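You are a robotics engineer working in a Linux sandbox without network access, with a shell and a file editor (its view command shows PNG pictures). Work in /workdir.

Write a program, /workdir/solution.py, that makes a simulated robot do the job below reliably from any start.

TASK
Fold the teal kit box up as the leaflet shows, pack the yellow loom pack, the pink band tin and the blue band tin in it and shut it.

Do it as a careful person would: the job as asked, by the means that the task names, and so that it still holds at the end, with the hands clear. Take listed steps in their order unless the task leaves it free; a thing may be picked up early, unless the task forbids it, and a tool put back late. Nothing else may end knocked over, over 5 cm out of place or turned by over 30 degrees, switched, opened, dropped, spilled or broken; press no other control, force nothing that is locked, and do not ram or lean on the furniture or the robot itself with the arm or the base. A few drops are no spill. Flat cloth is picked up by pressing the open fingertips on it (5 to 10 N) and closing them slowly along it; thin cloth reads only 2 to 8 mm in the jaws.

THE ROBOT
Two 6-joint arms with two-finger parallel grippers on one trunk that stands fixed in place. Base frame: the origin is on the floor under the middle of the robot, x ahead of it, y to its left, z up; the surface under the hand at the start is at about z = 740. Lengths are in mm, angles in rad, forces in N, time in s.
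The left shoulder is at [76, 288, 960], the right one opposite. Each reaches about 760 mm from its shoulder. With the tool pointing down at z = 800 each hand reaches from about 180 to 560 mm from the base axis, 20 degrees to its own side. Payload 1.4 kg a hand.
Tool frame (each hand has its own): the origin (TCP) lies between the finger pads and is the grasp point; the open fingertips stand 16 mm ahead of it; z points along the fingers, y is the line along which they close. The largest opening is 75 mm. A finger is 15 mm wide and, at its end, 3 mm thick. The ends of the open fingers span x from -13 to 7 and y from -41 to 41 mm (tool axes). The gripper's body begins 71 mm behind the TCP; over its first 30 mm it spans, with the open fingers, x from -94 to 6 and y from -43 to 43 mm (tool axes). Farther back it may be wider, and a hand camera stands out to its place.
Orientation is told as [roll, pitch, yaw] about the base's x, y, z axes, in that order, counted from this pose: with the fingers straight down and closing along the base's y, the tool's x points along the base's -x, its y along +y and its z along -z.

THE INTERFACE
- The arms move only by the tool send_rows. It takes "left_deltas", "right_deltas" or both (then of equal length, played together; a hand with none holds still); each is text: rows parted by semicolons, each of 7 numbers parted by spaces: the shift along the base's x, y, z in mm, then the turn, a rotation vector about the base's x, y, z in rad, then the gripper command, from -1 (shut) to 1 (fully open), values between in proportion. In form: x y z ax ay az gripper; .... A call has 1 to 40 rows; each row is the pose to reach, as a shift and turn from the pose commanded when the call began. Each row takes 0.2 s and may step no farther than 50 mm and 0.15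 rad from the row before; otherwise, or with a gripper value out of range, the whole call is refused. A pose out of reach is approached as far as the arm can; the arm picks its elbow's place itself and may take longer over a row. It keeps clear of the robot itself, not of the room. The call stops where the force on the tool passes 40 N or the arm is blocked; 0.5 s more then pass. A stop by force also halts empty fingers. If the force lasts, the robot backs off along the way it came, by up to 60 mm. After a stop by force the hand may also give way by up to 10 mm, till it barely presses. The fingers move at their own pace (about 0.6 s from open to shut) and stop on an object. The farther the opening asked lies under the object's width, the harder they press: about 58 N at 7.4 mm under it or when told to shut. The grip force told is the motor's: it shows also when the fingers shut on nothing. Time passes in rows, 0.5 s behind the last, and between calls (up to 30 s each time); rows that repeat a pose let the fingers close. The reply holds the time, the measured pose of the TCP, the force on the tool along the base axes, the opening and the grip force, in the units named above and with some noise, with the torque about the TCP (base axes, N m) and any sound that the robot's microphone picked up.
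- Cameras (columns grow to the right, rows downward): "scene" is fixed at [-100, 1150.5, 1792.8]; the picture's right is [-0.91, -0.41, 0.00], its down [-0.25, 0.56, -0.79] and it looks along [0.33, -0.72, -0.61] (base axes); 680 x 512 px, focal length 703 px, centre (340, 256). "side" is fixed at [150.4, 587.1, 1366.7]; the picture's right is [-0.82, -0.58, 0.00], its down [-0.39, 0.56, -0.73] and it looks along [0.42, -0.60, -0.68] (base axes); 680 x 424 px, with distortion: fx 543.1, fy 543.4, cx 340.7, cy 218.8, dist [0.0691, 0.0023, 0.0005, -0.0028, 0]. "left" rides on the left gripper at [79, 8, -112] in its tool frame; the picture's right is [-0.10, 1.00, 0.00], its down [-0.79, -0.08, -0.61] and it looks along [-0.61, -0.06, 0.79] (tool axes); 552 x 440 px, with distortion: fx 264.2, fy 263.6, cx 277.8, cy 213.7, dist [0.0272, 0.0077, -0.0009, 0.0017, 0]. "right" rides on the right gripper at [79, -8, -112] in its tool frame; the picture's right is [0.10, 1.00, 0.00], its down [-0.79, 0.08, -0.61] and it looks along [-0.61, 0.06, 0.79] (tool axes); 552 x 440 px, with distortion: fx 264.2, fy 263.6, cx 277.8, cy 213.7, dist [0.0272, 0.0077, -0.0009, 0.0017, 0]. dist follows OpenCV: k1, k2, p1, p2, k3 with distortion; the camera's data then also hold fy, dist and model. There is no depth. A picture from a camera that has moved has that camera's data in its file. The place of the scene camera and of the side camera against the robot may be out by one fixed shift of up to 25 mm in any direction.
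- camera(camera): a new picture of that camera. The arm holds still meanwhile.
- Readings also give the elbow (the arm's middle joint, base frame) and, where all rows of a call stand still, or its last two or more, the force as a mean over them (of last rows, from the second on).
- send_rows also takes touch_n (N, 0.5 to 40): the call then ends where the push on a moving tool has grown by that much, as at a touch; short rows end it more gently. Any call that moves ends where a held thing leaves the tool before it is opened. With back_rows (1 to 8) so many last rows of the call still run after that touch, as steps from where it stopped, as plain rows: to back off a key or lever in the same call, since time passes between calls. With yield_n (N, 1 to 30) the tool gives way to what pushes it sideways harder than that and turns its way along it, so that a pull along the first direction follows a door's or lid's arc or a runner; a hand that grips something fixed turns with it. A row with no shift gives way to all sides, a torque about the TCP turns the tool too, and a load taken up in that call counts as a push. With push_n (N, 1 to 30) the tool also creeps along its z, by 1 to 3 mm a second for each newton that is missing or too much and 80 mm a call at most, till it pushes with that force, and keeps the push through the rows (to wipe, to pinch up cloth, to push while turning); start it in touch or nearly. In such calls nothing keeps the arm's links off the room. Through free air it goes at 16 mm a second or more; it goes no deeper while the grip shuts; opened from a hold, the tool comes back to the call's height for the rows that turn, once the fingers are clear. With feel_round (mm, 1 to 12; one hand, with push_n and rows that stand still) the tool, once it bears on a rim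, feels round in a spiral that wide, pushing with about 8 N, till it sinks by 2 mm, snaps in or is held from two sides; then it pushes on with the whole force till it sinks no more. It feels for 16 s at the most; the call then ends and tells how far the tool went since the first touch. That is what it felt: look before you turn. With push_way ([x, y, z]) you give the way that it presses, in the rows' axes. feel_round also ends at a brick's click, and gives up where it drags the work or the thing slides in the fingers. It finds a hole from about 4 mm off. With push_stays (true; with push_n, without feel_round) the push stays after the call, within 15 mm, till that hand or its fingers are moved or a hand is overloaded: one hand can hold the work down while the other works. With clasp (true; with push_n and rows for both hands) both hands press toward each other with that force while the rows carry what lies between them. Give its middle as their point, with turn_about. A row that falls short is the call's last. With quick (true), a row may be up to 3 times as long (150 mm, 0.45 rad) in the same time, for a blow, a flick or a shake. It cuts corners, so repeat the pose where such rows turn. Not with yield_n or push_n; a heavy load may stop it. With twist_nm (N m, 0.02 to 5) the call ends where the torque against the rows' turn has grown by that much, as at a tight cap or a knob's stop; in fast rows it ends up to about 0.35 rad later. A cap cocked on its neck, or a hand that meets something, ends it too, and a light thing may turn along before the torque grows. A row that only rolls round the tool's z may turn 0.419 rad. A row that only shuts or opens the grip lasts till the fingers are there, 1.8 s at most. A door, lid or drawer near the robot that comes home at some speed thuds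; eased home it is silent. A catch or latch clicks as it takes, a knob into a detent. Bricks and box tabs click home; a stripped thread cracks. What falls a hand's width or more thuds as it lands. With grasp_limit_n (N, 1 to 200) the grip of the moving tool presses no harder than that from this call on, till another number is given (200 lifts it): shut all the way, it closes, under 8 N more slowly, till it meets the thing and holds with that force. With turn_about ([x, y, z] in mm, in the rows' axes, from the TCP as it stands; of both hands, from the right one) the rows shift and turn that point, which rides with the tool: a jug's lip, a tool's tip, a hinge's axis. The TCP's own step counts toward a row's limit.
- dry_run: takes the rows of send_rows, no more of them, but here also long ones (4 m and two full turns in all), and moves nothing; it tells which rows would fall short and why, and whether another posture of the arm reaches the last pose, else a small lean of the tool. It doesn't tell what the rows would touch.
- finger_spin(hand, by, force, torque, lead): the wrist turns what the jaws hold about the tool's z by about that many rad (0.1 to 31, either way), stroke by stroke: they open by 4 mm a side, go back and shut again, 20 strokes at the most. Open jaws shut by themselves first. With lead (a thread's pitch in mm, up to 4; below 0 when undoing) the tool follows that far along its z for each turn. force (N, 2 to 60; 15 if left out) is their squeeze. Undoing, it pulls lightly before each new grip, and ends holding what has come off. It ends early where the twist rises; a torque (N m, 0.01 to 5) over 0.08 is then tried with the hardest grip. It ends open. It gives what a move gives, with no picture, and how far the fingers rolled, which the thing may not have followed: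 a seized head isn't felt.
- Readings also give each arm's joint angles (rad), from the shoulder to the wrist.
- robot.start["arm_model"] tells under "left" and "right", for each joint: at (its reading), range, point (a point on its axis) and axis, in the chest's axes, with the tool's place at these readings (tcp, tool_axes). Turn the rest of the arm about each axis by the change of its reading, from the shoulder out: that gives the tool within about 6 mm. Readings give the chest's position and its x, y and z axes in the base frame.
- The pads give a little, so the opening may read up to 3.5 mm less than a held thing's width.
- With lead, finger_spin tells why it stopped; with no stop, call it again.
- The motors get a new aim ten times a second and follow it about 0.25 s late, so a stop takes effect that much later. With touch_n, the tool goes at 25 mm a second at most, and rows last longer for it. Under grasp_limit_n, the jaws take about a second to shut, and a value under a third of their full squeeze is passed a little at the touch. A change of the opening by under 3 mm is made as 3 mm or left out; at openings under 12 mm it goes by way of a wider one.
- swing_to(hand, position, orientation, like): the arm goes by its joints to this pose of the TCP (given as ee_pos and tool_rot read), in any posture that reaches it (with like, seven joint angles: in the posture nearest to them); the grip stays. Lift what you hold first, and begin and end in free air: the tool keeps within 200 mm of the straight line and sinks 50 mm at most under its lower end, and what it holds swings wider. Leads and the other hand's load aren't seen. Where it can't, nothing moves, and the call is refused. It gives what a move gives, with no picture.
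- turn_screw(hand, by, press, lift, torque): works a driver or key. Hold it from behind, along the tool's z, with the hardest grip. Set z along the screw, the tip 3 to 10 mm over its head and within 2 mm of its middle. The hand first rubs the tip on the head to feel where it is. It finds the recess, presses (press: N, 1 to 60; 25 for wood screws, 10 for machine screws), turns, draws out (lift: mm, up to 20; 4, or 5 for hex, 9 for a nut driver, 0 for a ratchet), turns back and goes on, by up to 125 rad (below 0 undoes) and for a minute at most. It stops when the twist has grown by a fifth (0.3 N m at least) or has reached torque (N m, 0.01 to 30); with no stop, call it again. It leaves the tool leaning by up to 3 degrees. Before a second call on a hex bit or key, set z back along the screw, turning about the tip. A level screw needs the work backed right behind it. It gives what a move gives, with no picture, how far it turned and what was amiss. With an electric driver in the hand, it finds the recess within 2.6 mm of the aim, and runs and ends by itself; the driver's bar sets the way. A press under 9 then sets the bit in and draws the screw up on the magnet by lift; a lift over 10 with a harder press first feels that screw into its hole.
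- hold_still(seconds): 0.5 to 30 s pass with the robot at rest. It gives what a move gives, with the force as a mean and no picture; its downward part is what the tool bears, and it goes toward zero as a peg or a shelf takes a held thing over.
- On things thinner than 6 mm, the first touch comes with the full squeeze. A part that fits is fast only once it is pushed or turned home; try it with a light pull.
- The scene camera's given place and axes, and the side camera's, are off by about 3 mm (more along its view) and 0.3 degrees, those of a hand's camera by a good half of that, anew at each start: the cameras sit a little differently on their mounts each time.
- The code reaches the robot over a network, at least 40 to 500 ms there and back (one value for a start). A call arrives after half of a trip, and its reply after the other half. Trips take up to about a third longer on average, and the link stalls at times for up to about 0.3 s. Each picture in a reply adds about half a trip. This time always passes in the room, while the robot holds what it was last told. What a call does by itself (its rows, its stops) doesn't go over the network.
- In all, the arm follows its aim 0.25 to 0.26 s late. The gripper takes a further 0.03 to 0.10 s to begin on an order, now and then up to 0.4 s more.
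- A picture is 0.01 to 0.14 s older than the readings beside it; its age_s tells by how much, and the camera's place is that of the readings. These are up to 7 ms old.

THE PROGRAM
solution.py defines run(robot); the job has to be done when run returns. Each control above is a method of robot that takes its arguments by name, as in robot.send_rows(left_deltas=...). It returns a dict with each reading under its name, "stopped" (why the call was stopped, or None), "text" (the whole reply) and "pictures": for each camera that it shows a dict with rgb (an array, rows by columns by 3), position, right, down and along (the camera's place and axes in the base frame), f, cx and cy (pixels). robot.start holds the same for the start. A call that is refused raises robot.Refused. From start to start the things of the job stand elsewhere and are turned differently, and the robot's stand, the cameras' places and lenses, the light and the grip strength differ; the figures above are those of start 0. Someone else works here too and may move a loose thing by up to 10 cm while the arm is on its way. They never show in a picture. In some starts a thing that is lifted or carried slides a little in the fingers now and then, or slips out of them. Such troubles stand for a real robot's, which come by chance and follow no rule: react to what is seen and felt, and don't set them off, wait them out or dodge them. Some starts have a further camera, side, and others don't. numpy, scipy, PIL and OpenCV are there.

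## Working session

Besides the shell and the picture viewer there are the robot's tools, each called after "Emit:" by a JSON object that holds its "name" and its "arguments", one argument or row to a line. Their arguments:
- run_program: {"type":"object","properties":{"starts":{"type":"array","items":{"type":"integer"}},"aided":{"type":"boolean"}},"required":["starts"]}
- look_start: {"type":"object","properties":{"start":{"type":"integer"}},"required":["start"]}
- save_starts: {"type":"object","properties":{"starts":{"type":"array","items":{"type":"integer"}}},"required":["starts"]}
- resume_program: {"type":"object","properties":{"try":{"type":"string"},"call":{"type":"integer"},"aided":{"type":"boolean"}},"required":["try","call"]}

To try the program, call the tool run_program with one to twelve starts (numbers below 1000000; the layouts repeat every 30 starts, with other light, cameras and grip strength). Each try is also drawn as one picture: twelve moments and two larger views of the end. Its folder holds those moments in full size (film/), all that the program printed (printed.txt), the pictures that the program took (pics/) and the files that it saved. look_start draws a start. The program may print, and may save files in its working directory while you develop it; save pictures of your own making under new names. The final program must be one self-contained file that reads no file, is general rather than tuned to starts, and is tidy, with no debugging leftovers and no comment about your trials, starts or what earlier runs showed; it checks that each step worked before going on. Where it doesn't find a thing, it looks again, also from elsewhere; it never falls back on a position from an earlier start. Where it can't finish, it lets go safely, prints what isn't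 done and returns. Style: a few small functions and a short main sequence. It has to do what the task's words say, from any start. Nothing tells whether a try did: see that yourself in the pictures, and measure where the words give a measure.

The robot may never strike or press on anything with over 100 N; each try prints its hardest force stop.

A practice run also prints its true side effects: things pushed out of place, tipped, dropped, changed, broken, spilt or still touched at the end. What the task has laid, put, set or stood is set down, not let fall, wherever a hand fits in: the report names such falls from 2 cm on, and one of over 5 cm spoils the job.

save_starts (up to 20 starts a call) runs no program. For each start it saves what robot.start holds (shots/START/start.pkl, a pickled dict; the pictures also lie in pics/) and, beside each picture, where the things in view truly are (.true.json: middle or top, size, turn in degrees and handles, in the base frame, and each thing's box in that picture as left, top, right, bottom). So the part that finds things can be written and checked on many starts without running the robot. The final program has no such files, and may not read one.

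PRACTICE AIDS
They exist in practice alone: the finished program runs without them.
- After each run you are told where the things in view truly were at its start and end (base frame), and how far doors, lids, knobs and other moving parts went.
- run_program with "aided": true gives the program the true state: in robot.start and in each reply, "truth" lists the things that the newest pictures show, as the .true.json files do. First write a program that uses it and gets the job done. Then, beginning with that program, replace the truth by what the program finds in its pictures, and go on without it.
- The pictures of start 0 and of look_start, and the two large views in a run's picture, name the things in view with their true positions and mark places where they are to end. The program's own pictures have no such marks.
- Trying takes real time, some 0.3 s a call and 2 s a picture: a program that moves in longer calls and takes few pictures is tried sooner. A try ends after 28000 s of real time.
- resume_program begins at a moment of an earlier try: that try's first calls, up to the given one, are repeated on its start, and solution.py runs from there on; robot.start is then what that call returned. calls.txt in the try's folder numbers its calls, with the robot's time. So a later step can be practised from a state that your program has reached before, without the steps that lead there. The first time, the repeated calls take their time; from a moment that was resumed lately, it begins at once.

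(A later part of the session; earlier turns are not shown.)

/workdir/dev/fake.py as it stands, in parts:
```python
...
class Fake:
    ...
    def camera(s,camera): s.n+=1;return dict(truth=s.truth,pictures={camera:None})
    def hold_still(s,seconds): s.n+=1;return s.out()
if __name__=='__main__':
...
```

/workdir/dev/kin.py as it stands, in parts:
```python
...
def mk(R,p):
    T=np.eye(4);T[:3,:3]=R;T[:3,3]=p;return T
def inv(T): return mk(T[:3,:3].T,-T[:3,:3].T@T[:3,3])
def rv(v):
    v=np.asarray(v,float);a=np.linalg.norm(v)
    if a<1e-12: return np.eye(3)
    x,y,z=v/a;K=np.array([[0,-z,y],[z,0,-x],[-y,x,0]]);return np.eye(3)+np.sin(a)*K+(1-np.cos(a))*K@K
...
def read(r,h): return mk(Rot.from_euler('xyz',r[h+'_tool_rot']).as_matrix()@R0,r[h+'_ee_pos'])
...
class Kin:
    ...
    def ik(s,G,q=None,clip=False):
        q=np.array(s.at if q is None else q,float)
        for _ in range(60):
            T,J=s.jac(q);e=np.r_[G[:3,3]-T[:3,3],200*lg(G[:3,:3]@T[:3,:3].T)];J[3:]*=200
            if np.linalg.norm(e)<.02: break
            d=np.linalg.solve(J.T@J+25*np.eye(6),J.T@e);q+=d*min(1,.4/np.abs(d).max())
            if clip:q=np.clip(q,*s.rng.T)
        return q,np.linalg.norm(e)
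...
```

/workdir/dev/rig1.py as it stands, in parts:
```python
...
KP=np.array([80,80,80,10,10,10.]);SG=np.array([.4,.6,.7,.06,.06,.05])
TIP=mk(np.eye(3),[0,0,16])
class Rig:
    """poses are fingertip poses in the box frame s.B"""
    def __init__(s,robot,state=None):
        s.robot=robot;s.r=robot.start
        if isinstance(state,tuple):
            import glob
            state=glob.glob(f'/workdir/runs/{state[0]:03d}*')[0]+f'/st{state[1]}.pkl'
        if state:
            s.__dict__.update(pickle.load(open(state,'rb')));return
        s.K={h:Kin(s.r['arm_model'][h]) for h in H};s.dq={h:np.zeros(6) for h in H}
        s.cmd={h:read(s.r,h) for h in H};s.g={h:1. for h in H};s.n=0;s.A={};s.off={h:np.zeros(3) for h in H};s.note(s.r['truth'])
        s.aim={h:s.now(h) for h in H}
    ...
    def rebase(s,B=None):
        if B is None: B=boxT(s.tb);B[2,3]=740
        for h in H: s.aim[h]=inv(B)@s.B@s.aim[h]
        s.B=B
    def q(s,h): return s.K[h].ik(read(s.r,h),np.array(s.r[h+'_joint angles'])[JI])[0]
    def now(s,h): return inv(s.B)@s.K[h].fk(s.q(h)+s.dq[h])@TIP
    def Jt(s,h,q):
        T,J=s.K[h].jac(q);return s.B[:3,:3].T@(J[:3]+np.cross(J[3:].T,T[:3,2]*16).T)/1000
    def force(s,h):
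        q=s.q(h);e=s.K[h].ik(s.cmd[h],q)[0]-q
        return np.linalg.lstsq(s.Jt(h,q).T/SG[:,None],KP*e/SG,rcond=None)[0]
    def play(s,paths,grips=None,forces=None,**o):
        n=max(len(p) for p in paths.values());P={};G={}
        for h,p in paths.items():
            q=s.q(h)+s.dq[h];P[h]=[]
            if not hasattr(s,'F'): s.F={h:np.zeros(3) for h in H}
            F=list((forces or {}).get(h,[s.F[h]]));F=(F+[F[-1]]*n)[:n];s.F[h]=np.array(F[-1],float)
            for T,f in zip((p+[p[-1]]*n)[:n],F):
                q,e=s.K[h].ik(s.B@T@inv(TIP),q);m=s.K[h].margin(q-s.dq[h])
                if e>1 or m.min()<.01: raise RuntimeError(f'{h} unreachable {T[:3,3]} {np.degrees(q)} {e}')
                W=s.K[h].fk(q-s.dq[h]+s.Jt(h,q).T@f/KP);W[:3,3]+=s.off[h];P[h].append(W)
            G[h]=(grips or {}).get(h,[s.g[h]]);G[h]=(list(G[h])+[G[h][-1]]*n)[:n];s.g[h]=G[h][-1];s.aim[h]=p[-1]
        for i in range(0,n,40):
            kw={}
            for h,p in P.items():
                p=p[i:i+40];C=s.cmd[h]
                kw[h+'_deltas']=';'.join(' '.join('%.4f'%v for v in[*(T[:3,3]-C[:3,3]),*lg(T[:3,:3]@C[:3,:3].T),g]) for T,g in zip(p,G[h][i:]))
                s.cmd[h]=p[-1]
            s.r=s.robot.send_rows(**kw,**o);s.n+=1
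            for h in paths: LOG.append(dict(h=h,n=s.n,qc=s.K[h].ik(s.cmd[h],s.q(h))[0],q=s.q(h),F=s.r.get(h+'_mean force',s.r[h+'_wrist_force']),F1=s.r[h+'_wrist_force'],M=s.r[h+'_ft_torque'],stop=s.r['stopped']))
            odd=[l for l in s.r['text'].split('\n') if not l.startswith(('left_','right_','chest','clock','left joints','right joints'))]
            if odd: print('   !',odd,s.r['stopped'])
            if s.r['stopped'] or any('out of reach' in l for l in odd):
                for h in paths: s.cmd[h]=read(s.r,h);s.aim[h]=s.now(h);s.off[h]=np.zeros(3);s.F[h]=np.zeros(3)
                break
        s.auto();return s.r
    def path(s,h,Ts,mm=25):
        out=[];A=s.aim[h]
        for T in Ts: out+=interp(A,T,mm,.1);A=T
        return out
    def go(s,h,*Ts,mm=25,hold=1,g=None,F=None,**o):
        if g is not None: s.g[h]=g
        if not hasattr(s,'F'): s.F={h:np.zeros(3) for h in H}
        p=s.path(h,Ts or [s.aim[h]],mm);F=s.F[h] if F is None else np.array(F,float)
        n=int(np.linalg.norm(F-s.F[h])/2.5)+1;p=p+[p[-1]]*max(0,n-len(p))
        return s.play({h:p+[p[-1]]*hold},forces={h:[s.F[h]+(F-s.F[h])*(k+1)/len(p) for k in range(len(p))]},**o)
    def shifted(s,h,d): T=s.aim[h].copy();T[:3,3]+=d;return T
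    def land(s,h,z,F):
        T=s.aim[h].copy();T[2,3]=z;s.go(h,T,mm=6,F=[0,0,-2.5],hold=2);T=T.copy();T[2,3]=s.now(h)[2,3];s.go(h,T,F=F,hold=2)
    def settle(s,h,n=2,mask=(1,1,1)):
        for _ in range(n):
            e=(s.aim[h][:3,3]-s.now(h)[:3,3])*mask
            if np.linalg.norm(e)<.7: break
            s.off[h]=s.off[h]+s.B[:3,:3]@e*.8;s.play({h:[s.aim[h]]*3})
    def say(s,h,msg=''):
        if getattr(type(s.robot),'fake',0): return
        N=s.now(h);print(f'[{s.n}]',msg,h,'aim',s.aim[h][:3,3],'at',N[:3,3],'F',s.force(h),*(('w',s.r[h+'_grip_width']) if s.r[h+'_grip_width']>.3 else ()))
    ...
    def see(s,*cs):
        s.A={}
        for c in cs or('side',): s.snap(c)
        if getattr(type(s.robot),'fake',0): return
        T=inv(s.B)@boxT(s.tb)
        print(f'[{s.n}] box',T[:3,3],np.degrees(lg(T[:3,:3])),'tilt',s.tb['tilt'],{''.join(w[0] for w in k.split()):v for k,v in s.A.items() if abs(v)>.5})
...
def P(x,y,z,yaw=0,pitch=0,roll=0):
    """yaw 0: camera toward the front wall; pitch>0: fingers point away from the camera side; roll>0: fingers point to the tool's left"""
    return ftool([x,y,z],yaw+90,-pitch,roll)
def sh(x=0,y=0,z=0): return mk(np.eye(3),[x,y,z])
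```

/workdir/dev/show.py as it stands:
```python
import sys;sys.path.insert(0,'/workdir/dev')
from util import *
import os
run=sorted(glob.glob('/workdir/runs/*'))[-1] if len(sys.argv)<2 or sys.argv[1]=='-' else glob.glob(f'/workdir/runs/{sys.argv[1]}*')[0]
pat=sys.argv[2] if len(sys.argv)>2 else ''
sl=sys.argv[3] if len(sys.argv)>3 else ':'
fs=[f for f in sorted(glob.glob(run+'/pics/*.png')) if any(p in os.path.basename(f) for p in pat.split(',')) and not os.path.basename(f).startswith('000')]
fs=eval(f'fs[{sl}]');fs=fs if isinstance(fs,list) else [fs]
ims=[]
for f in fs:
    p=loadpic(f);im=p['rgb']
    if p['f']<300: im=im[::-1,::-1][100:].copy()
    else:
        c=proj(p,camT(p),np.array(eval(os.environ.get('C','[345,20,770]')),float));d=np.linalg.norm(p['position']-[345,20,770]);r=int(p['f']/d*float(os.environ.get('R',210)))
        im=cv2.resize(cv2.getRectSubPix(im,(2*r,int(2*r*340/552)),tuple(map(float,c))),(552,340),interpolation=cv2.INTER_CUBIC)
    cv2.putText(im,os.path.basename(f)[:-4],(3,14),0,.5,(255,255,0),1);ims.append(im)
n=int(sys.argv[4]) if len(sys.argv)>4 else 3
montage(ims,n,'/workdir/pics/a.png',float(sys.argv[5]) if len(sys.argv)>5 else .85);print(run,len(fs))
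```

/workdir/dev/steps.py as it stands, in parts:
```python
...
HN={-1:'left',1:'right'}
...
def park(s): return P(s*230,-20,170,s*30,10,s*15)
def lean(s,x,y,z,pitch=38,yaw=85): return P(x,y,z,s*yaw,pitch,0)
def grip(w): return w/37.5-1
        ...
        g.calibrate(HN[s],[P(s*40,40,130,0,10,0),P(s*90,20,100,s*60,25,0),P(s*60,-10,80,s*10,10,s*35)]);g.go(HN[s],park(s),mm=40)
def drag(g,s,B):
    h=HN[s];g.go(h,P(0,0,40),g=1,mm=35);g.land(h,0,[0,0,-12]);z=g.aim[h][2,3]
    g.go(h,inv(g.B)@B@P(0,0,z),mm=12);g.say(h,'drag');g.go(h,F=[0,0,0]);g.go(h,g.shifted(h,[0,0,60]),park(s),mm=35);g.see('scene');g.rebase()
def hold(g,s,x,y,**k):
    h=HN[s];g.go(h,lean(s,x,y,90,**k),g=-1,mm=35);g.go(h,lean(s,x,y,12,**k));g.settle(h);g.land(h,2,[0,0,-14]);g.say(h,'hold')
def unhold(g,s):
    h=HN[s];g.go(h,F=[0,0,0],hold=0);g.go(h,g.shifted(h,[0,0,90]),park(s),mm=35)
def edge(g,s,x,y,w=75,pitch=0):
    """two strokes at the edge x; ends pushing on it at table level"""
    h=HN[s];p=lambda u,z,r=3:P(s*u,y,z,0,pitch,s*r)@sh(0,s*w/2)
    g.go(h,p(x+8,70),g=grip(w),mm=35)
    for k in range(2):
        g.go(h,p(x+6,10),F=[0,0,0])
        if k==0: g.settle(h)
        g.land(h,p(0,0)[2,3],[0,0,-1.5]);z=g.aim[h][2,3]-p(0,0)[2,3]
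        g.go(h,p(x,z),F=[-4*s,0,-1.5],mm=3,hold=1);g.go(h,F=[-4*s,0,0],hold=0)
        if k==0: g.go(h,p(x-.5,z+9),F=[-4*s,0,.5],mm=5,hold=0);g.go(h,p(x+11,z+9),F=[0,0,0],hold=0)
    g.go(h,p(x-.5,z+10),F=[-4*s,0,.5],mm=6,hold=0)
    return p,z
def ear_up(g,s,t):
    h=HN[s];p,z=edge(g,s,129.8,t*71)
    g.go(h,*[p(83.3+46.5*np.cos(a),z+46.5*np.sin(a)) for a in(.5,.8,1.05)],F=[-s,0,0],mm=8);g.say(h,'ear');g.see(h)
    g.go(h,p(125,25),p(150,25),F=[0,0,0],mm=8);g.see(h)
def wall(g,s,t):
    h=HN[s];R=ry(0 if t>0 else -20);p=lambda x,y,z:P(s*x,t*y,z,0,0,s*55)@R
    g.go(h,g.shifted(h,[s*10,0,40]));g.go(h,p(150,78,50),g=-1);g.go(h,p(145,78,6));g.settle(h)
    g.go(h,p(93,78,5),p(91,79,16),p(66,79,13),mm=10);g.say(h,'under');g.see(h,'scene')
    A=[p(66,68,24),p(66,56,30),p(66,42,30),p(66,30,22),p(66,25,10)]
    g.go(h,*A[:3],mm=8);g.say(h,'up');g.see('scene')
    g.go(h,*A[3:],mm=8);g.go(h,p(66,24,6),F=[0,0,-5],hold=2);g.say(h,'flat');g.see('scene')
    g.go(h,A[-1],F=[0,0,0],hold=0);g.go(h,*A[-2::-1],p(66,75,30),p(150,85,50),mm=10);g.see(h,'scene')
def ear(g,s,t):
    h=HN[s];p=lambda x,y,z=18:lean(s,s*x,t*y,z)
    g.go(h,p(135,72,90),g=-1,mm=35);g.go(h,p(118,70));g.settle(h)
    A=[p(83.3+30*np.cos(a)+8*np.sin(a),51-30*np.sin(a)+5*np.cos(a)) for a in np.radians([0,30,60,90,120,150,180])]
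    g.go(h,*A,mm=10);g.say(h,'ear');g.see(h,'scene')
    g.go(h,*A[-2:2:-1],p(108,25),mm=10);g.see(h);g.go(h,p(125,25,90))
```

Emit:
{"name": "run_program", "arguments": {
  "starts": [19],
  "aided": true
}}

```text
start 19: the program crashed; ended at 73 s after 48 calls; force stops 0; side effects: kit box is still touched; picture: runs/019_start19/film.png
truly, at the start (base frame, mm): teal kit box middle [334.0, 22.0, 741.0], turned -115.0 degrees; yellow loom pack middle [396.0, -427.0, 758.0], turned 152.0 degrees; teal kit box inside top [338.0, 20.0, 742.0], turned -115.0 degrees; pink band tin middle [467.0, -295.0, 757.0], turned 152.0 degrees; blue band tin middle [431.0, -361.0, 757.0], turned 152.0 degrees; teal kit box front wall middle [266.0, 53.0, 741.0], turned to 0.0 degrees (shut 90.0, open 0.0); teal kit box right front ear middle [223.0, -43.0, 741.0], turned to -0.0 degrees (shut 90.0, open 0.0); teal kit box right outer wall middle [288.0, -79.0, 741.0], turned to -0.0 degrees (shut 90.0, open 0.0); teal kit box right wall top middle [277.0, -104.0, 741.0], turned to -0.0 degrees (shut 90.0, open 0.0); teal kit box right inner wall middle [265.0, -128.0, 741.0], turned to -0.0 degrees (shut 90.0, open 0.0); teal kit box right back ear middle [358.0, -105.0, 741.0], turned to 0.0 degrees (shut 90.0, open 0.0); teal kit box back wall middle [403.0, -10.0, 741.0], turned to -0.0 degrees (shut 90.0, open 0.0); teal kit box left front ear middle [311.0, 149.0, 741.0], turned to -0.0 degrees (shut 90.0, open 0.0); teal kit box left outer wall middle [381.0, 123.0, 741.0], turned to -0.0 degrees (shut 90.0, open 0.0); party goods board middle [431.0, -361.0, 744.0], turned 152.0 degrees; teal kit box left wall top middle [392.0, 148.0, 741.0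], turned to -0.0 degrees (shut 90.0, open 0.0)
truly, at the end (base frame, mm): teal kit box middle [341.0, 60.0, 741.0], turned -114.0 degrees; yellow loom pack middle [396.0, -427.0, 758.0], turned 152.0 degrees; teal kit box inside top [345.0, 58.0, 742.0], turned -114.0 degrees; pink band tin middle [467.0, -295.0, 757.0], turned 152.0 degrees; blue band tin middle [431.0, -361.0, 757.0], turned 152.0 degrees; teal kit box right outer wall middle [295.0, -42.0, 741.0], turned to 0.0 degrees (shut 90.0, open 0.0); teal kit box left back ear middle [451.0, 124.0, 749.0], turned to 21.7 degrees (shut 90.0, open 0.0); teal kit box right front ear middle [230.0, -6.0, 741.0], turned to 0.0 degrees (shut 90.0, open 0.0); teal kit box right wall top middle [284.0, -66.0, 741.0], turned to -0.0 degrees (shut 90.0, open 0.0); teal kit box front wall middle [272.0, 91.0, 741.0], turned to 0.1 degrees (shut 90.0, open 0.0); teal kit box left wall top middle [398.0, 186.0, 741.0], turned to 0.0 degrees (shut 90.0, open 0.0); teal kit box left outer wall middle [387.0, 161.0, 741.0], turned to 0.0 degrees (shut 90.0, open 0.0); teal kit box left inner wall middle [409.0, 210.0, 741.0], turned to -0.0 degrees (shut 90.0, open 0.0); teal kit box right inner wall middle [273.0, -91.0, 741.0], turned to -0.0 degrees (shut 90.0, open 0.0); teal kit box right back ear middle [366.0, -67.0, 741.0], turned to 0.0 degrees (shut 90.0, open 0.0); teal kit box back wall middle [410.0, 28.0, 741.0], turned to -0.0 degrees (shut 90.0, open 0.0)
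truly, parts that move: teal kit box front wall turns from 90 (shut) to 0 (open) degrees: 0 at the start, 0 to 0.1 on the way, 0.1 at the end; teal kit box right front ear turns from 90 (shut) to 0 (open) degrees: -0 at the start, -0 to -0 on the way, 0 at the end; teal kit box right outer wall turns from 90 (shut) to 0 (open) degrees: -0 at the start, -0 to -0 on the way, 0 at the end; teal kit box right wall top turns from 90 (shut) to 0 (open) degrees: -0 at the start, -0 to -0 on the way, -0 at the end; teal kit box right inner wall turns from 90 (shut) to 0 (open) degrees: -0 at the start, -0 to -0 on the way, -0 at the end; teal kit box right back ear turns from 90 (shut) to 0 (open) degrees: 0 at the start, 0 to 0 on the way, 0 at the end; teal kit box back wall turns from 90 (shut) to 0 (open) degrees: -0 at the start, -0 to -0 on the way, -0 at the end; teal kit box left front ear turns from 90 (shut) to 0 (open) degrees: -0 at the start, -0 to -0 on the way, 0 at the end
left 180 [ 3.2 -2.5  3.  -4.6  4.9  0.8] 1.7
left 260 [ 3.  -2.8  3.2 -4.9  4.7  0.5] 1.7
left 222 [ 2.7 -3.   3.7 -5.5  4.3  0.1] 2.8
right 183 [-1.   4.3 -5.3  6.5  1.7 -0.1] 2.3
right 262 [-1.4  3.7 -3.7  5.5  1.3 -0.6] 3.5
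right 215 [-1.4  3.5 -3.2  5.2  1.1 -0.7] 4.2
[19] drag left aim [-61.4  -5.5   6.6] at [-42.4  10.4   7.9] F [-2.1 -1.7 -8.9] w 74.4
[22] box [-36.5  -9.3   1. ] [0. 0. 1.] tilt 0 {}
[27] hold right aim [ 45.  -25.    2.8] at [ 52.2 -30.   -0.7] F [ -5.    0.9 -18.5]
[44] ear left aim [-69.   71.   47.7] at [-74.1  68.1  41.4] F [1.7 0.2 0.4] w 75.0
[45] box [-0.9 -0.4  1. ] [0. 0. 0.] tilt 0 {'lbe': 48.6}
[47] box [-0.9 -0.4  1. ] [0. 0. 0.] tilt 0 {'lbe': 21.7}
Traceback (most recent call last):
  File "solution.py", line 7, in run
    hold(g,1,45,-25);ear_up(g,-1,1);wall(g,-1,1)
                                    ~~~~^^^^^^^^
  File "/workdir/dev/steps.py", line 36, in wall
    g.go(h,g.shifted(h,[s*10,0,40]));g.go(h,p(150,78,50),g=-1);g.go(h,p(145,78,6));g.settle(h)
                                     ~~~~^^^^^^^^^^^^^^^^^^^^^
  File "/workdir/dev/rig1.py", line 76, in go
    return s.play({h:p+[p[-1]]*hold},forces={h:[s.F[h]+(F-s.F[h])*(k+1)/len(p) for k in range(len(p))]},**o)
           ~~~~~~^^^^^^^^^^^^^^^^^^^^^^^^^^^^^^^^^^^^^^^^^^^^^^^^^^^^^^^^^^^^^^^^^^^^^^^^^^^^^^^^^^^^^^^^^^^
  File "/workdir/dev/rig1.py", line 50, in play
    if e>1 or m.min()<.01: raise RuntimeError(f'{h} unreachable {T[:3,3]} {np.degrees(q)} {e}')
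                           ^^^^^^^^^^^^^^^^^^^^^^^^^^^^^^^^^^^^^^^^^^^^^^^^^^^^^^^^^^^^^^^^^^^^
RuntimeError: left unreachable [-144.5   76.6   53.4] [  4.7  76.   34.7  87.4  48.5 -26.2] 0.003916632868351037
```

```bash
cd /workdir; C=[355,80,790] R=260 python3 dev/show.py - scene,left 3: 4 .8
```

```text
/workdir/runs/019_start19 3
```

View /workdir/pics/a.png

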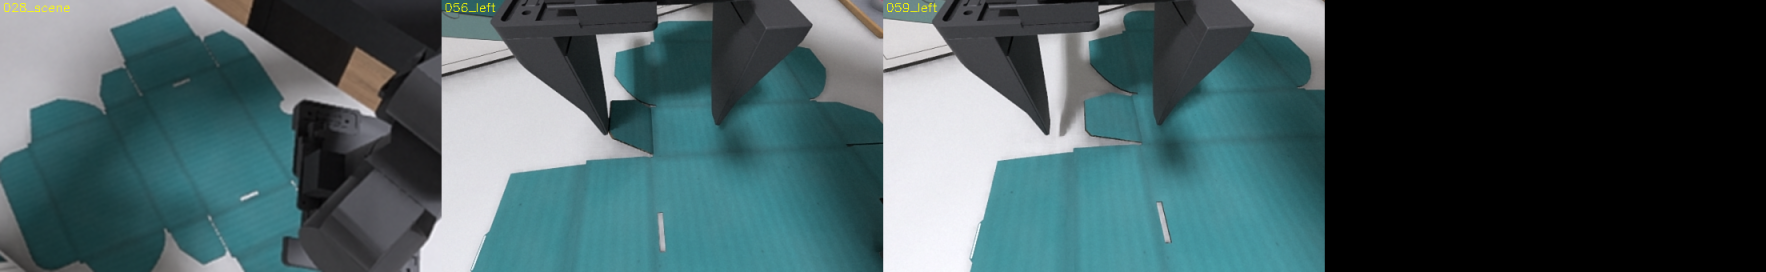

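```bash
cd /workdir; python3 - <<'E'
s=open('dev/steps.py').read()
a=s.index('def drag');b=s.index('def hold')
s=s[:a]+'''def both(g,fn,mm=25,hold=1,F=None,**o):
    p={HN[s]:g.path(HN[s],fn(s) if isinstance(fn(s),list) else [fn(s)],mm) for s in HN};n=max(map(len,p.values()))
    p={h:[v[int(np.ceil((k+1)*len(v)/n))-1] for k in range(n)]+[v[-1]]*hold for h,v in p.items()}
    return g.play(p,forces=None if F is None else {h:[g.F[h]+(np.array(F)-g.F[h])*(k+1)/n for k in range(n)] for h in p},**o)
def drag(g,B):
    D=inv(g.B)@B;g.g={h:-1 for h in H}
    at=lambda s,z,M=np.eye(4):mk((D@lean(s,0,0,0,25,60))[:3,:3],(M@[s*110,0,z,1])[:3])
    both(g,lambda s:at(s,40),35);both(g,lambda s:at(s,10));both(g,lambda s:at(s,2),4,2,[0,0,-5])
    e={s:g.now(HN[s])[:3,3]-at(s,2)[:3,3] for s in HN}
    both(g,lambda s:sh(*e[s])@at(s,2,D),10)
    for s in HN: g.settle(HN[s],2,(1,1,0));g.say(HN[s],'drag')
    g.off={h:np.zeros(3) for h in H};both(g,lambda s:sh(0,0,8)@g.now(HN[s]),4,0,[0,0,0]);both(g,lambda s:[sh(0,0,60)@g.aim[HN[s]],D@park(s)],35);g.see('scene')
    g.rebase(B if getattr(type(g.robot),'fake',0) else None)
'''+s[b:]
open('dev/steps.py','w').write(s)
E
cat > solution.py <<'E'
import sys;sys.path.insert(0,'/workdir/dev')
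from steps import *
def run(robot):
    g=Rig(robot,(19,15))
    drag(g,mk(rv([0,0,-np.pi/2]),[355,80,740]))
    hold(g,1,45,-25);ear_up(g,-1,1);wall(g,-1,1)
E
python3 dev/fake.py 19 19 15 2>&1 | tail -20
```

```text
   #16 arms 135 beam 14 table 109
   #58 arms 157 beam 62 table 6
ok 63 calls 69 s
```

Emit:
{"name": "resume_program", "arguments": {
  "try": "019_start19",
  "call": 15,
  "aided": true
}}

```text
start 19: the program ran to its end; ended at 99 s after 54 calls; force stops 0; side effects: kit box is still touched; picture: runs/020_start19/film.png
truly, at the start (base frame, mm): teal kit box middle [334.0, 22.0, 741.0], turned -115.0 degrees; yellow loom pack middle [396.0, -427.0, 758.0], turned 152.0 degrees; teal kit box inside top [338.0, 20.0, 742.0], turned -115.0 degrees; pink band tin middle [467.0, -295.0, 757.0], turned 152.0 degrees; blue band tin middle [431.0, -361.0, 757.0], turned 152.0 degrees; teal kit box front wall middle [266.0, 53.0, 741.0], turned to 0.0 degrees (shut 90.0, open 0.0); teal kit box right front ear middle [223.0, -43.0, 741.0], turned to -0.0 degrees (shut 90.0, open 0.0); teal kit box right outer wall middle [288.0, -79.0, 741.0], turned to -0.0 degrees (shut 90.0, open 0.0); teal kit box right wall top middle [277.0, -104.0, 741.0], turned to -0.0 degrees (shut 90.0, open 0.0); teal kit box right inner wall middle [265.0, -128.0, 741.0], turned to -0.0 degrees (shut 90.0, open 0.0); teal kit box right back ear middle [358.0, -105.0, 741.0], turned to 0.0 degrees (shut 90.0, open 0.0); teal kit box back wall middle [403.0, -10.0, 741.0], turned to -0.0 degrees (shut 90.0, open 0.0); teal kit box left front ear middle [311.0, 149.0, 741.0], turned to -0.0 degrees (shut 90.0, open 0.0); teal kit box left outer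 wall middle [381.0, 123.0, 741.0], turned to -0.0 degrees (shut 90.0, open 0.0); party goods board middle [431.0, -361.0, 744.0], turned 152.0 degrees; teal kit box left wall top middle [392.0, 148.0, 741.0], turned to -0.0 degrees (shut 90.0, open 0.0)
truly, at the end (base frame, mm): teal kit box middle [357.0, 68.0, 741.0], turned -105.0 degrees; yellow loom pack middle [396.0, -427.0, 758.0], turned 152.0 degrees; teal kit box inside top [361.0, 67.0, 742.0], turned -105.0 degrees; pink band tin middle [467.0, -295.0, 757.0], turned 152.0 degrees; blue band tin middle [431.0, -361.0, 757.0], turned 152.0 degrees; teal kit box right outer wall middle [328.0, -39.0, 741.0], turned to 0.0 degrees (shut 90.0, open 0.0); teal kit box right front ear middle [257.0, -14.0, 741.0], turned to 0.1 degrees (shut 90.0, open 0.0); teal kit box left inner wall middle [400.0, 227.0, 741.0], turned to -0.0 degrees (shut 90.0, open 0.0); teal kit box left wall top middle [393.0, 201.0, 741.0], turned to 0.1 degrees (shut 90.0, open 0.0); teal kit box left back ear middle [454.0, 142.0, 758.0], turned to 49.9 degrees (shut 90.0, open 0.0); teal kit box front wall middle [284.0, 88.0, 741.0], turned to 0.0 degrees (shut 90.0, open 0.0); teal kit box right wall top middle [321.0, -66.0, 741.0], turned to 0.3 degrees (shut 90.0, open 0.0); teal kit box left outer wall middle [386.0, 175.0, 741.0], turned to 0.0 degrees (shut 90.0, open 0.0); teal kit box right inner wall middle [314.0, -91.0, 741.0], turned to -0.0 degrees (shut 90.0, open 0.0); teal kit box right back ear middle [401.0, -53.0, 741.0], turned to 0.0 degrees (shut 90.0, open 0.0); teal kit box back wall middle [430.0, 48.0, 741.0], turned to -0.0 degrees (shut 90.0, open 0.0)
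truly, parts that move: teal kit box front wall turns from 90 (shut) to 0 (open) degrees: 0 at the start, 0 to 0 on the way, 0 at the end; teal kit box right front ear turns from 90 (shut) to 0 (open) degrees: -0 at the start, -0 to 0.1 on the way, 0.1 at the end; teal kit box right outer wall turns from 90 (shut) to 0 (open) degrees: -0 at the start, -0 to 0.1 on the way, 0 at the end; teal kit box right wall top turns from 90 (shut) to 0 (open) degrees: -0 at the start, -0 to 0.3 on the way, 0.3 at the end; teal kit box right inner wall turns from 90 (shut) to 0 (open) degrees: -0 at the start, -0 to -0 on the way, -0 at the end; teal kit box right back ear turns from 90 (shut) to 0 (open) degrees: 0 at the start, 0 to 0 on the way, 0 at the end; teal kit box back wall turns from 90 (shut) to 0 (open) degrees: -0 at the start, -0 to 1.7 on the way, -0 at the end; teal kit box left front ear turns from 90 (shut) to 0 (open) degrees: -0 at the start, -0 to -0 on the way, 0 at the end
[21] drag left aim [-162.9  -56.7    5.7] at [-161.9  -57.1    4.7] F [-1.4 -1.9 -0.8]
[23] drag right aim [45.2 36.9  2.7] at [62.2 27.4 -2.7] F [ -7.    2.8 -13.2]
[26] box [-52.   -4.4   1. ] [ 0.  0. 14.] tilt 0 {}
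[32] hold right aim [ 45.  -25.    1.8] at [ 50.4 -31.5  -1.3] F [ -3.1   0.9 -15.9]
[49] ear left aim [-69.   71.   46.9] at [-71.   68.6  42.4] F [1.2 0.3 0.3] w 75.0
[50] box [0. 0. 1.] [0. 0. 0.] tilt 0 {'lbe': 51.9}
[52] box [0. 0. 1.] [0. 0. 0.] tilt 0 {'lbe': 23.2}
[58] under left aim [-66.  79.  13.] at [-80.1  79.9   7.6] F [ 6.9  0.7 -3.3]
[60] box [0. 0. 1.] [ 0.  0. -1.] tilt 0 {'lbe': 50.3}
[61] up left aim [-66.  42.  30.] at [-81.7  59.9   9.1] F [ 4.3 -2.8  2.1]
[62] box [-0.8 -1.2  1. ] [0. 0. 0.] tilt 0 {'lbe': 61.6, 'bw': 1.7}
[64] flat left aim [-66.  24.   6.] at [-81.8  58.9   7.3] F [ 6.9 -4.  -7.2]
[65] box [-0.8 -1.2  1. ] [0. 0. 0.] tilt 0 {'lbe': 65.7, 'bw': 0.9}
[69] box [2.  5.5 1. ] [ 0.  0. -4.] tilt 0 {'lbe': 49.9}
```

```bash
cd /workdir; C=[355,80,790] R=260 python3 dev/show.py - scene,left : 4 .8
```

```text
/workdir/runs/020_start19 9
```

View /workdir/pics/a.png

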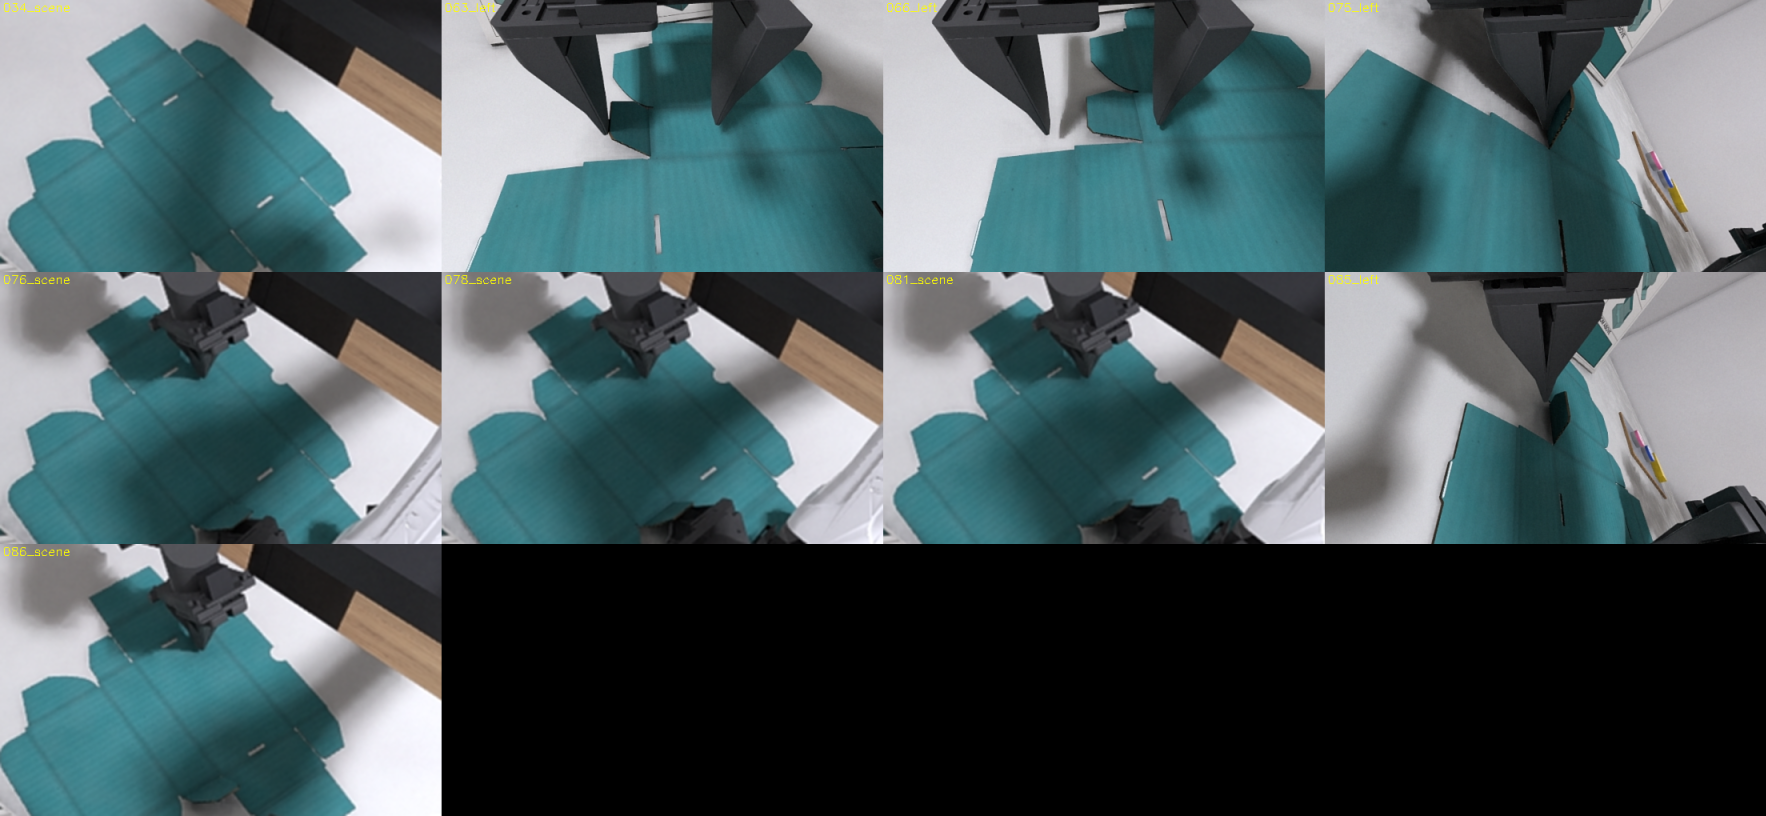

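```bash
cd /workdir; python3 - <<'E'
import sys;sys.path.insert(0,'dev')
from rig1 import *
import glob
np.set_printoptions(precision=2)
for run in(19,20):
  d=glob.glob(f'runs/{run:03d}*')[0];prev=None
  for n in range(1,60):
    if not os.path.exists(f'{d}/st{n}.pkl'): continue
    s=pickle.load(open(f'{d}/st{n}.pkl','rb'))
    qc={h:s['K'][h].ik(s['cmd'][h],s['qq'][h])[0] for h in H}
    if prev:
      for h in H:
        dq=np.degrees(qc[h]-prev[h])
        if np.abs(dq).max()>2 and np.abs(s['F'][h]).max()==0 and (run==20 or n<16): print(run,n,h[0],np.round(dq).astype(int),KP*(qc[h]-s['qq'][h]))
    prev=qc
E
```

```text
19 2 l [ 28   0  13 -23   2  48] [-0.11  0.46 -0.24 -0.07  0.05  0.02]
19 4 l [-14  -9  23 -14 -28 -69] [-0.3   0.29  0.15  0.04 -0.08 -0.08]
19 6 l [ -5  13  -8   9 -15  39] [-0.13  0.28 -0.05 -0.06 -0.05  0.07]
19 8 l [-15  -4 -21  31  19 -34] [ 0.24 -0.37 -0.42  0.05  0.03 -0.01]
19 9 r [ 19  40 -34 -10   9  39] [ 0.31  0.84  0.11 -0.02  0.05  0.04]
19 11 r [  3 -25  44 -45  -7 -58] [-0.3  -0.23 -0.05 -0.04 -0.09 -0.06]
19 13 r [ -7   3  12 -23 -18  45] [-0.21  0.21  0.16  0.01 -0.05  0.08]
19 15 r [-12 -32  -5  56   4 -34] [ 0.23  0.6  -0.35 -0.11  0.06 -0.  ]
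20 17 l [ 0  5  2 -7  0  0] [ 0.35  0.54  0.45 -0.11  0.08  0.06]
20 17 r [ 0  6  2 -8  0  0] [ 0.17  0.91  0.29 -0.13 -0.01 -0.09]
20 24 l [ 1 -2 -1 -1 -2  0] [-0.27 -0.4  -0.2  -0.03 -0.   -0.05]
20 24 r [ 1 -4  1  9 -1  1] [-0.41  0.3  -0.22  0.02  0.08 -0.03]
20 25 l [-23  -9 -32  62   0   3] [ 0.19  0.86 -0.86  0.03  0.02  0.02]
20 25 r [-20 -23  -8  37  -7   7] [-0.33 -0.26 -0.41  0.01 -0.04  0.05]
20 27 r [ 27   7  17 -51   0 -12] [ 0.04  0.37  0.52 -0.09 -0.05 -0.11]
20 28 r [  0  13   4 -17   0   0] [ 0.31 -0.01  0.62 -0.07 -0.    0.  ]
20 33 l [ 27  35 -30  -7  15  47] [ 0.52  1.27 -2.2   0.18  0.02  0.11]
20 34 l [  0   6   4 -10   0   0] [ 0.17  0.48  0.08 -0.01  0.03  0.04]
20 42 l [-3  0  1  1  4 -2] [-0.12 -0.37 -0.05  0.03  0.04 -0.02]
20 51 l [-6  1  4 -4  1 -6] [-0.14 -0.4   0.37 -0.06 -0.03 -0.02]
20 53 l [-1 -4 -3  7  0 -1] [-0.32  0.02 -1.46  0.12 -0.05 -0.07]
20 54 l [-21  22 -19  19 -49 -31] [-0.18  0.93 -0.98  0.14 -0.03 -0.17]
20 55 l [ 1  5  0 -6  0  1] [ 0.4   0.48  0.75 -0.17 -0.02 -0.08]
20 58 l [ 10  -8  15 -19  -2  16] [ 3.11  0.48  0.06 -0.18 -0.16  0.12]
```

```bash
cd /workdir; python3 - <<'E'
s=open('dev/rig1.py').read()
s=s.replace("""            s.__dict__.update(pickle.load(open(state,'rb')));return
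""","""            s.__dict__.update(pickle.load(open(state,'rb')));return
""").replace("""        s.robot=robot;s.r=robot.start
""","""        s.robot=robot;s.r=robot.start;s.dz={h:0. for h in H};s.sg={h:np.zeros(6) for h in H};s.ql={};s.F={h:np.zeros(3) for h in H}
""")
s=s.replace("def now(s,h): return inv(s.B)@s.K","def now(s,h): return sh(0,0,-s.dz[h])@inv(s.B)@s.K")
s=s.replace("q=s.q(h);e=s.K[h].ik(s.cmd[h],q)[0]-q","q=s.q(h);e=s.K[h].ik(s.cmd[h],q)[0]-q-s.sg[h]*FR/KP")
s=s.replace("q,e=s.K[h].ik(s.B@T@inv(TIP),q);m=","q,e=s.K[h].ik(s.B@sh(0,0,s.dz[h])@T@inv(TIP),q);s.sg[h]=np.clip(s.sg[h]+(q-s.ql.get(h,q))/.003,-1,1);s.ql[h]=q;m=")
s=s.replace("s.Jt(h,q).T@f/KP);W[","(s.Jt(h,q).T@f+s.sg[h]*FR)/KP);W[")
s=s.replace("TIP=mk(","FR=np.array([.22,.35,.28,.065,.05,.05])\nTIP=mk(")
open('dev/rig1.py','w').write(s)
s=open('dev/steps.py').read()
a=s.index('def drag');b=s.index('def unhold')
s=s[:a]+'''def low(T,w=0): return -min((T[:3,:3]@[x,y,0])[2] for x in(-5,6) for y in(-3-w/2,3+w/2))
def touch(g,h,z=1.5):
    T=g.aim[h].copy();T[2,3]=z+low(T)-3;g.go(h,T,mm=4,F=[0,0,-3],hold=2);e=g.now(h)[2,3]-z-low(T);g.dz[h]+=e;T=T.copy();T[2,3]+=3;g.aim[h]=T;print(h,'dz',g.dz[h].round(1))
def drag(g,B):
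    D=inv(g.B)@B;g.g={h:-1 for h in H};R=lambda s:(D@lean(s,0,0,0,25,60))[:3,:3]
    at=lambda s,z,M=np.eye(4):mk(R(s),(M@[s*110,0,z+1.5+low(mk(R(s),0)),1])[:3])
    both(g,lambda s:at(s,40),35);both(g,lambda s:at(s,8))
    for h in H: touch(g,h)
    both(g,lambda s:at(s,0),4,0,[0,0,-4])
    e={s:(g.now(HN[s])[:3,3]-at(s,0)[:3,3])*[1,1,0] for s in HN}
    for s in HN: v=at(s,0,D)[:3,3]-at(s,0)[:3,3];g.F[HN[s]]=g.F[HN[s]]+v/np.linalg.norm(v)*1.2
    both(g,lambda s:sh(*e[s])@at(s,0,D),10)
    for s in HN: g.say(HN[s],'drag')
    both(g,lambda s:sh(0,0,8)@g.now(HN[s]),4,0,[0,0,0]);both(g,lambda s:[sh(0,0,60)@g.aim[HN[s]],D@park(s)],35);g.see('scene')
    g.rebase(B if getattr(type(g.robot),'fake',0) else None)
def hold(g,s,x,y,**k):
    h=HN[s];z=1.5+low(lean(s,0,0,0,**k));g.go(h,lean(s,x,y,90,**k),g=-1,mm=35);g.go(h,lean(s,x,y,z+6,**k));g.say(h)
    g.go(h,lean(s,x,y,z,**k),F=[0,0,-3],mm=4,hold=1);g.go(h,F=[0,0,-14]);g.say(h,'hold')
'''+s[b:]
a=s.index('def edge');b=s.index('def ear(')
s=s[:a]+'''def edge(g,h,p,n,w=75):
    """p(u,z): pose with the pad u outside the edge and z over the table; n: outward way"""
    F=lambda f,z:np.r_[-f*np.array(n,float),z]
    g.go(h,p(8,70),g=grip(w),mm=35)
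    for k in range(2):
        g.go(h,p(6,8),F=[0,0,0])
        if k==0: g.say(h)
        g.land(h,p(0,-1)[2,3],[0,0,-1.5]);z=g.aim[h][2,3]-p(0,0)[2,3]
        g.go(h,p(0,z),F=F(4,-1.5),mm=3,hold=1);g.say(h,f'edge z{z:.1f}');g.go(h,F=F(4,0),hold=0)
        if k==0: g.go(h,p(-.5,z+8),F=F(4,.3),mm=5,hold=0);g.go(h,p(11,z+8),F=[0,0,0],hold=0)
    g.go(h,p(-.5,z+9),F=F(4,.3),mm=6,hold=0)
    return z
def rx(a): return mk(rv([np.radians(a),0,0]),[0,0,0])
def back(g,s=-1,pitch=10,top=170,psi=55):
    h=HN[s];R=P(0,0,0,0,pitch,s*3);p=lambda u,z:sh(s*(118.5+u),160,z+6*np.sin(np.radians(pitch)))@R@sh(0,s*37.5)
    z=edge(g,h,p,(s,0))
    g.go(h,*[p(41*np.cos(a)-41,z+41*np.sin(a)) for a in(.5,.8,1.05)],F=[-s,0,0],mm=8);g.see(h)
    g.go(h,p(-5,20),F=[0,0,0],mm=8);G=P(s*77.2,160,12,0,pitch,0);g.go(h,G);g.go(h,g=-1,hold=3);g.say(h,'wing');g.see(h)
    def at(th):
        ps=psi*np.sin(min(th,170)/170*np.pi/2);t=np.radians(th);return sh(0,51+50*np.cos(t),.75+50*np.sin(t))@rx(ps)@sh(0,-101,-.75)@G
    g.go(h,*[at(t) for t in range(15,91,15)],mm=10);g.say(h,'up');g.see('scene')
    g.go(h,*[at(t) for t in np.linspace(105,top,6)],mm=10);g.say(h,'over');g.see('scene',h)
    end=lambda th,ps:sh(0,51+50*np.cos(np.radians(th)),.75+50*np.sin(np.radians(th)))@rx(ps)@sh(0,-101,-.75)@G
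    g.go(h,*[end(th,ps) for th,ps in zip(np.linspace(top,92,6),np.linspace(psi,40,6))],mm=10);g.go(h,g=0,hold=2);g.go(h,g.aim[h]@sh(0,0,-60));g.see('scene',h)
def front(g,s=-1):
    h=HN[s];x=s*50;R=P(0,0,0,s*90,10,-s*3);p=lambda u,z:sh(x,-101.2-u,z+1)@R@sh(0,-s*37.5)
    z=edge(g,h,p,(0,-1))
    g.go(h,*[p(50*np.cos(a)-50,z+50*np.sin(a)) for a in(.5,.8,1.05)],p(-48,42),F=[0,.5,0],mm=8);g.see(h)
    g.go(h,p(-20,35),p(5,30),F=[0,0,0],mm=8);g.go(h,g.shifted(h,[0,0,35]))
    c=lambda y,z:P(x,y,z,s*90,20,0);g.go(h,c(-110,70),g=-1);g.go(h,c(-105,22));g.see(h)
    A=[c(-80,28),c(-60,34),c(-42,34),c(-28,26),c(-20,14)]
    g.go(h,*A,mm=8);g.go(h,c(-19,5),F=[0,0,-4],hold=1);g.say(h,'flat');g.see('scene',h)
    g.go(h,A[-1],F=[0,0,0],hold=0);g.go(h,*A[-2:0:-1],c(-70,36),mm=10);g.go(h,c(-75,90));g.see(h,'scene')
'''+s[b:]
open('dev/steps.py','w').write(s)
E
cat > solution.py <<'E'
import sys;sys.path.insert(0,'/workdir/dev')
from steps import *
def run(robot):
    g=Rig(robot,(19,15))
    drag(g,mk(rv([0,0,-np.pi/2]),[355,80,740]))
    hold(g,1,45,-25);back(g)
    unhold(g,1);g.see('scene');g.rebase() if not getattr(type(robot),'fake',0) else 0
    g.go('left',park(-1));hold(g,1,50,15);front(g)
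E
python3 dev/fake.py 19 19 15 2>&1 | tail -20
```

```text
   #16 arms 133 beam 14 table 112
left dz -12.1
right dz -10.5
   #51 arms 87 beam 21 table 7
   #54 arms 87 beam 21 table 7
ok 96 calls 116 s
```

```bash
cd /workdir; sed -i "s/^def touch(g,h,z=1.5):/def touch(g,h,z=1.5):\n    if getattr(type(g.robot),'fake',0): return/" dev/steps.py
```

```text
(no output)
```

Emit:
{"name": "resume_program", "arguments": {
  "try": "019_start19",
  "call": 15,
  "aided": true
}}

```text
start 19: the program ran to its end; ended at 136 s after 81 calls; force stops 0; side effects: kit box is still touched; picture: runs/021_start19/film.png
truly, at the start (base frame, mm): teal kit box middle [334.0, 22.0, 741.0], turned -115.0 degrees; yellow loom pack middle [396.0, -427.0, 758.0], turned 152.0 degrees; teal kit box inside top [338.0, 20.0, 742.0], turned -115.0 degrees; pink band tin middle [467.0, -295.0, 757.0], turned 152.0 degrees; blue band tin middle [431.0, -361.0, 757.0], turned 152.0 degrees; teal kit box front wall middle [266.0, 53.0, 741.0], turned to 0.0 degrees (shut 90.0, open 0.0); teal kit box right front ear middle [223.0, -43.0, 741.0], turned to -0.0 degrees (shut 90.0, open 0.0); teal kit box right outer wall middle [288.0, -79.0, 741.0], turned to -0.0 degrees (shut 90.0, open 0.0); teal kit box right wall top middle [277.0, -104.0, 741.0], turned to -0.0 degrees (shut 90.0, open 0.0); teal kit box right inner wall middle [265.0, -128.0, 741.0], turned to -0.0 degrees (shut 90.0, open 0.0); teal kit box right back ear middle [358.0, -105.0, 741.0], turned to 0.0 degrees (shut 90.0, open 0.0); teal kit box back wall middle [403.0, -10.0, 741.0], turned to -0.0 degrees (shut 90.0, open 0.0); teal kit box left front ear middle [311.0, 149.0, 741.0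], turned to -0.0 degrees (shut 90.0, open 0.0); teal kit box left outer wall middle [381.0, 123.0, 741.0], turned to -0.0 degrees (shut 90.0, open 0.0); party goods board middle [431.0, -361.0, 744.0], turned 152.0 degrees; teal kit box left wall top middle [392.0, 148.0, 741.0], turned to -0.0 degrees (shut 90.0, open 0.0)
truly, at the end (base frame, mm): teal kit box middle [356.0, 76.0, 741.0], turned -99.0 degrees; yellow loom pack middle [396.0, -427.0, 758.0], turned 152.0 degrees; teal kit box inside top [360.0, 76.0, 742.0], turned -99.0 degrees; pink band tin middle [467.0, -295.0, 757.0], turned 152.0 degrees; blue band tin middle [431.0, -361.0, 757.0], turned 152.0 degrees; teal kit box right outer wall middle [339.0, -33.0, 741.0], turned to 0.0 degrees (shut 90.0, open 0.0); teal kit box right back ear middle [413.0, -39.0, 741.0], turned to 0.0 degrees (shut 90.0, open 0.0); teal kit box right wall top middle [335.0, -60.0, 741.0], turned to 0.2 degrees (shut 90.0, open 0.0); teal kit box back wall middle [431.0, 65.0, 741.0], turned to 0.0 degrees (shut 90.0, open 0.0); teal kit box right front ear middle [266.0, -17.0, 741.0], turned to 0.0 degrees (shut 90.0, open 0.0); teal kit box right inner wall middle [331.0, -87.0, 741.0], turned to -0.0 degrees (shut 90.0, open 0.0); teal kit box front wall middle [281.0, 88.0, 741.0], turned to 1.1 degrees (shut 90.0, open 0.0); teal kit box left front ear middle [298.0, 192.0, 741.0], turned to 0.0 degrees (shut 90.0, open 0.0); teal kit box right lid wing middle [492.0, -42.0, 741.0], turned to 0.0 degrees (shut 90.0, open 0.0); teal kit box left outer wall middle [373.0, 186.0, 741.0], turned to -0.0 degrees (shut 90.0, open 0.0); teal kit box lid middle [505.0, 53.0, 741.0], turned to 0.0 degrees (shut 90.0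, open 0.0)
truly, parts that move: teal kit box front wall turns from 90 (shut) to 0 (open) degrees: 0 at the start, 0 to 1.1 on the way, 1.1 at the end; teal kit box right front ear turns from 90 (shut) to 0 (open) degrees: -0 at the start, -0 to -0 on the way, 0 at the end; teal kit box right outer wall turns from 90 (shut) to 0 (open) degrees: -0 at the start, -0 to -0 on the way, 0 at the end; teal kit box right wall top turns from 90 (shut) to 0 (open) degrees: -0 at the start, -0 to 0.2 on the way, 0.2 at the end; teal kit box right inner wall turns from 90 (shut) to 0 (open) degrees: -0 at the start, -0 to -0 on the way, -0 at the end; teal kit box right back ear turns from 90 (shut) to 0 (open) degrees: 0 at the start, 0 to 0 on the way, 0 at the end; teal kit box back wall turns from 90 (shut) to 0 (open) degrees: -0 at the start, -0 to -0 on the way, 0 at the end; teal kit box left front ear turns from 90 (shut) to 0 (open) degrees: -0 at the start, -0 to -0 on the way, 0 at the end
left dz 1.8
right dz -1.3
[21] drag left aim [-163.2  -55.6    4. ] at [-164.   -54.5    2.8] F [-0.8 -2.  -1.8]
[21] drag right aim [43.9 39.4  4. ] at [46.5 37.7  1.7] F [-1.1  0.7 -3.2]
[24] box [-59.8  -9.1   1. ] [ 0.  0. 18.] tilt 0 {}
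[26]  right aim [ 45.  -25.   11.2] at [ 44.1 -27.5  12.2] F [ 0.3 -0.2  0.2]
[28] hold right aim [ 45.  -25.    5.2] at [ 49.7 -34.2  -0.2] F [ -1.    1.1 -13.2]
[30]  left aim [-87.1 159.7  11. ] at [-87.2 159.5  13.3] F [ 0.1  0.3 -0.8] w 75.0
[33] edge z4.1 left aim [-81.1 159.7   7.1] at [-75.7 155.6   7.8] F [ 3.3  0.2 -1.9] w 75.0
[40] edge z4.5 left aim [-81.1 159.7   7.4] at [-71.3 156.3   8.4] F [ 2.7  0.4 -1.7] w 75.0
[44] box [0.9 1.1 1. ] [0. 0. 0.] tilt 0 {'llw': 1.3}
[47] wing left aim [-77.2 160.   12. ] at [-78.  160.8  11.8] F [ 0.1 -0.5  0.2]
[48] box [0.9 1.1 1. ] [0. 0. 0.] tilt 0 {'llw': 1.3}
[49] up left aim [-77.2  88.4  97.7] at [-76.9  89.4  98.8] F [-0.2  0.5 -0.2]
[50] box [0.9 1.1 1. ] [0. 0. 0.] tilt 0 {'llw': 1.3}
[51] over left aim [-77.2  26.4  64.2] at [-76.9  27.2  64.8] F [ 0.  -0.   0.7]
[53] box [0.9 1.1 1. ] [0. 0. 0.] tilt 0 {}
[58] box [0.9 1.1 1. ] [0. 0. 0.] tilt 0 {}
[61] box [-0.1  1.   1. ] [0. 0. 0.] tilt 0 {'llw': 1.3}
[64]  right aim [50.  15.  11.2] at [49.7 14.1 11.8] F [ 0.   0.1 -0.2]
[66] hold right aim [50.  15.   5.2] at [56.7  7.5 -1.2] F [ -1.    0.7 -13.3]
[68]  left aim [-50.3 -69.8  10.9] at [-54.  -74.8   8.8] F [0.  0.1 1.4] w 75.0
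[71] edge z-2.1 left aim [-50.3 -63.8   0.8] at [-49.1 -56.8   2.4] F [ 0.2  3.1 -1.4] w 75.0
[78] edge z-1.6 left aim [-50.3 -63.8   1.3] at [-48.7 -55.7   2.9] F [ 0.3  2.8 -1.2] w 75.0
[82] box [3.5 4.5 1. ] [ 0.  0. -2.] tilt 0 {'fw': 1.1}
[87] box [3.5 4.5 1. ] [ 0.  0. -2.] tilt 0 {'fw': 1.1}
[89] flat left aim [-50. -19.   5.] at [-51.6 -22.9   3.2] F [ 0.2 -0.2 -2.8]
[91] box [3.5 4.5 1. ] [ 0.  0. -2.] tilt 0 {'fw': 1.1}
[96] box [3.5 4.5 1. ] [ 0.  0. -2.] tilt 0 {'fw': 1.1}
```

```bash
cd /workdir; C=[355,80,790] R=260 python3 dev/show.py - scene,left : 4 .8
```

```text
/workdir/runs/021_start19 15
```

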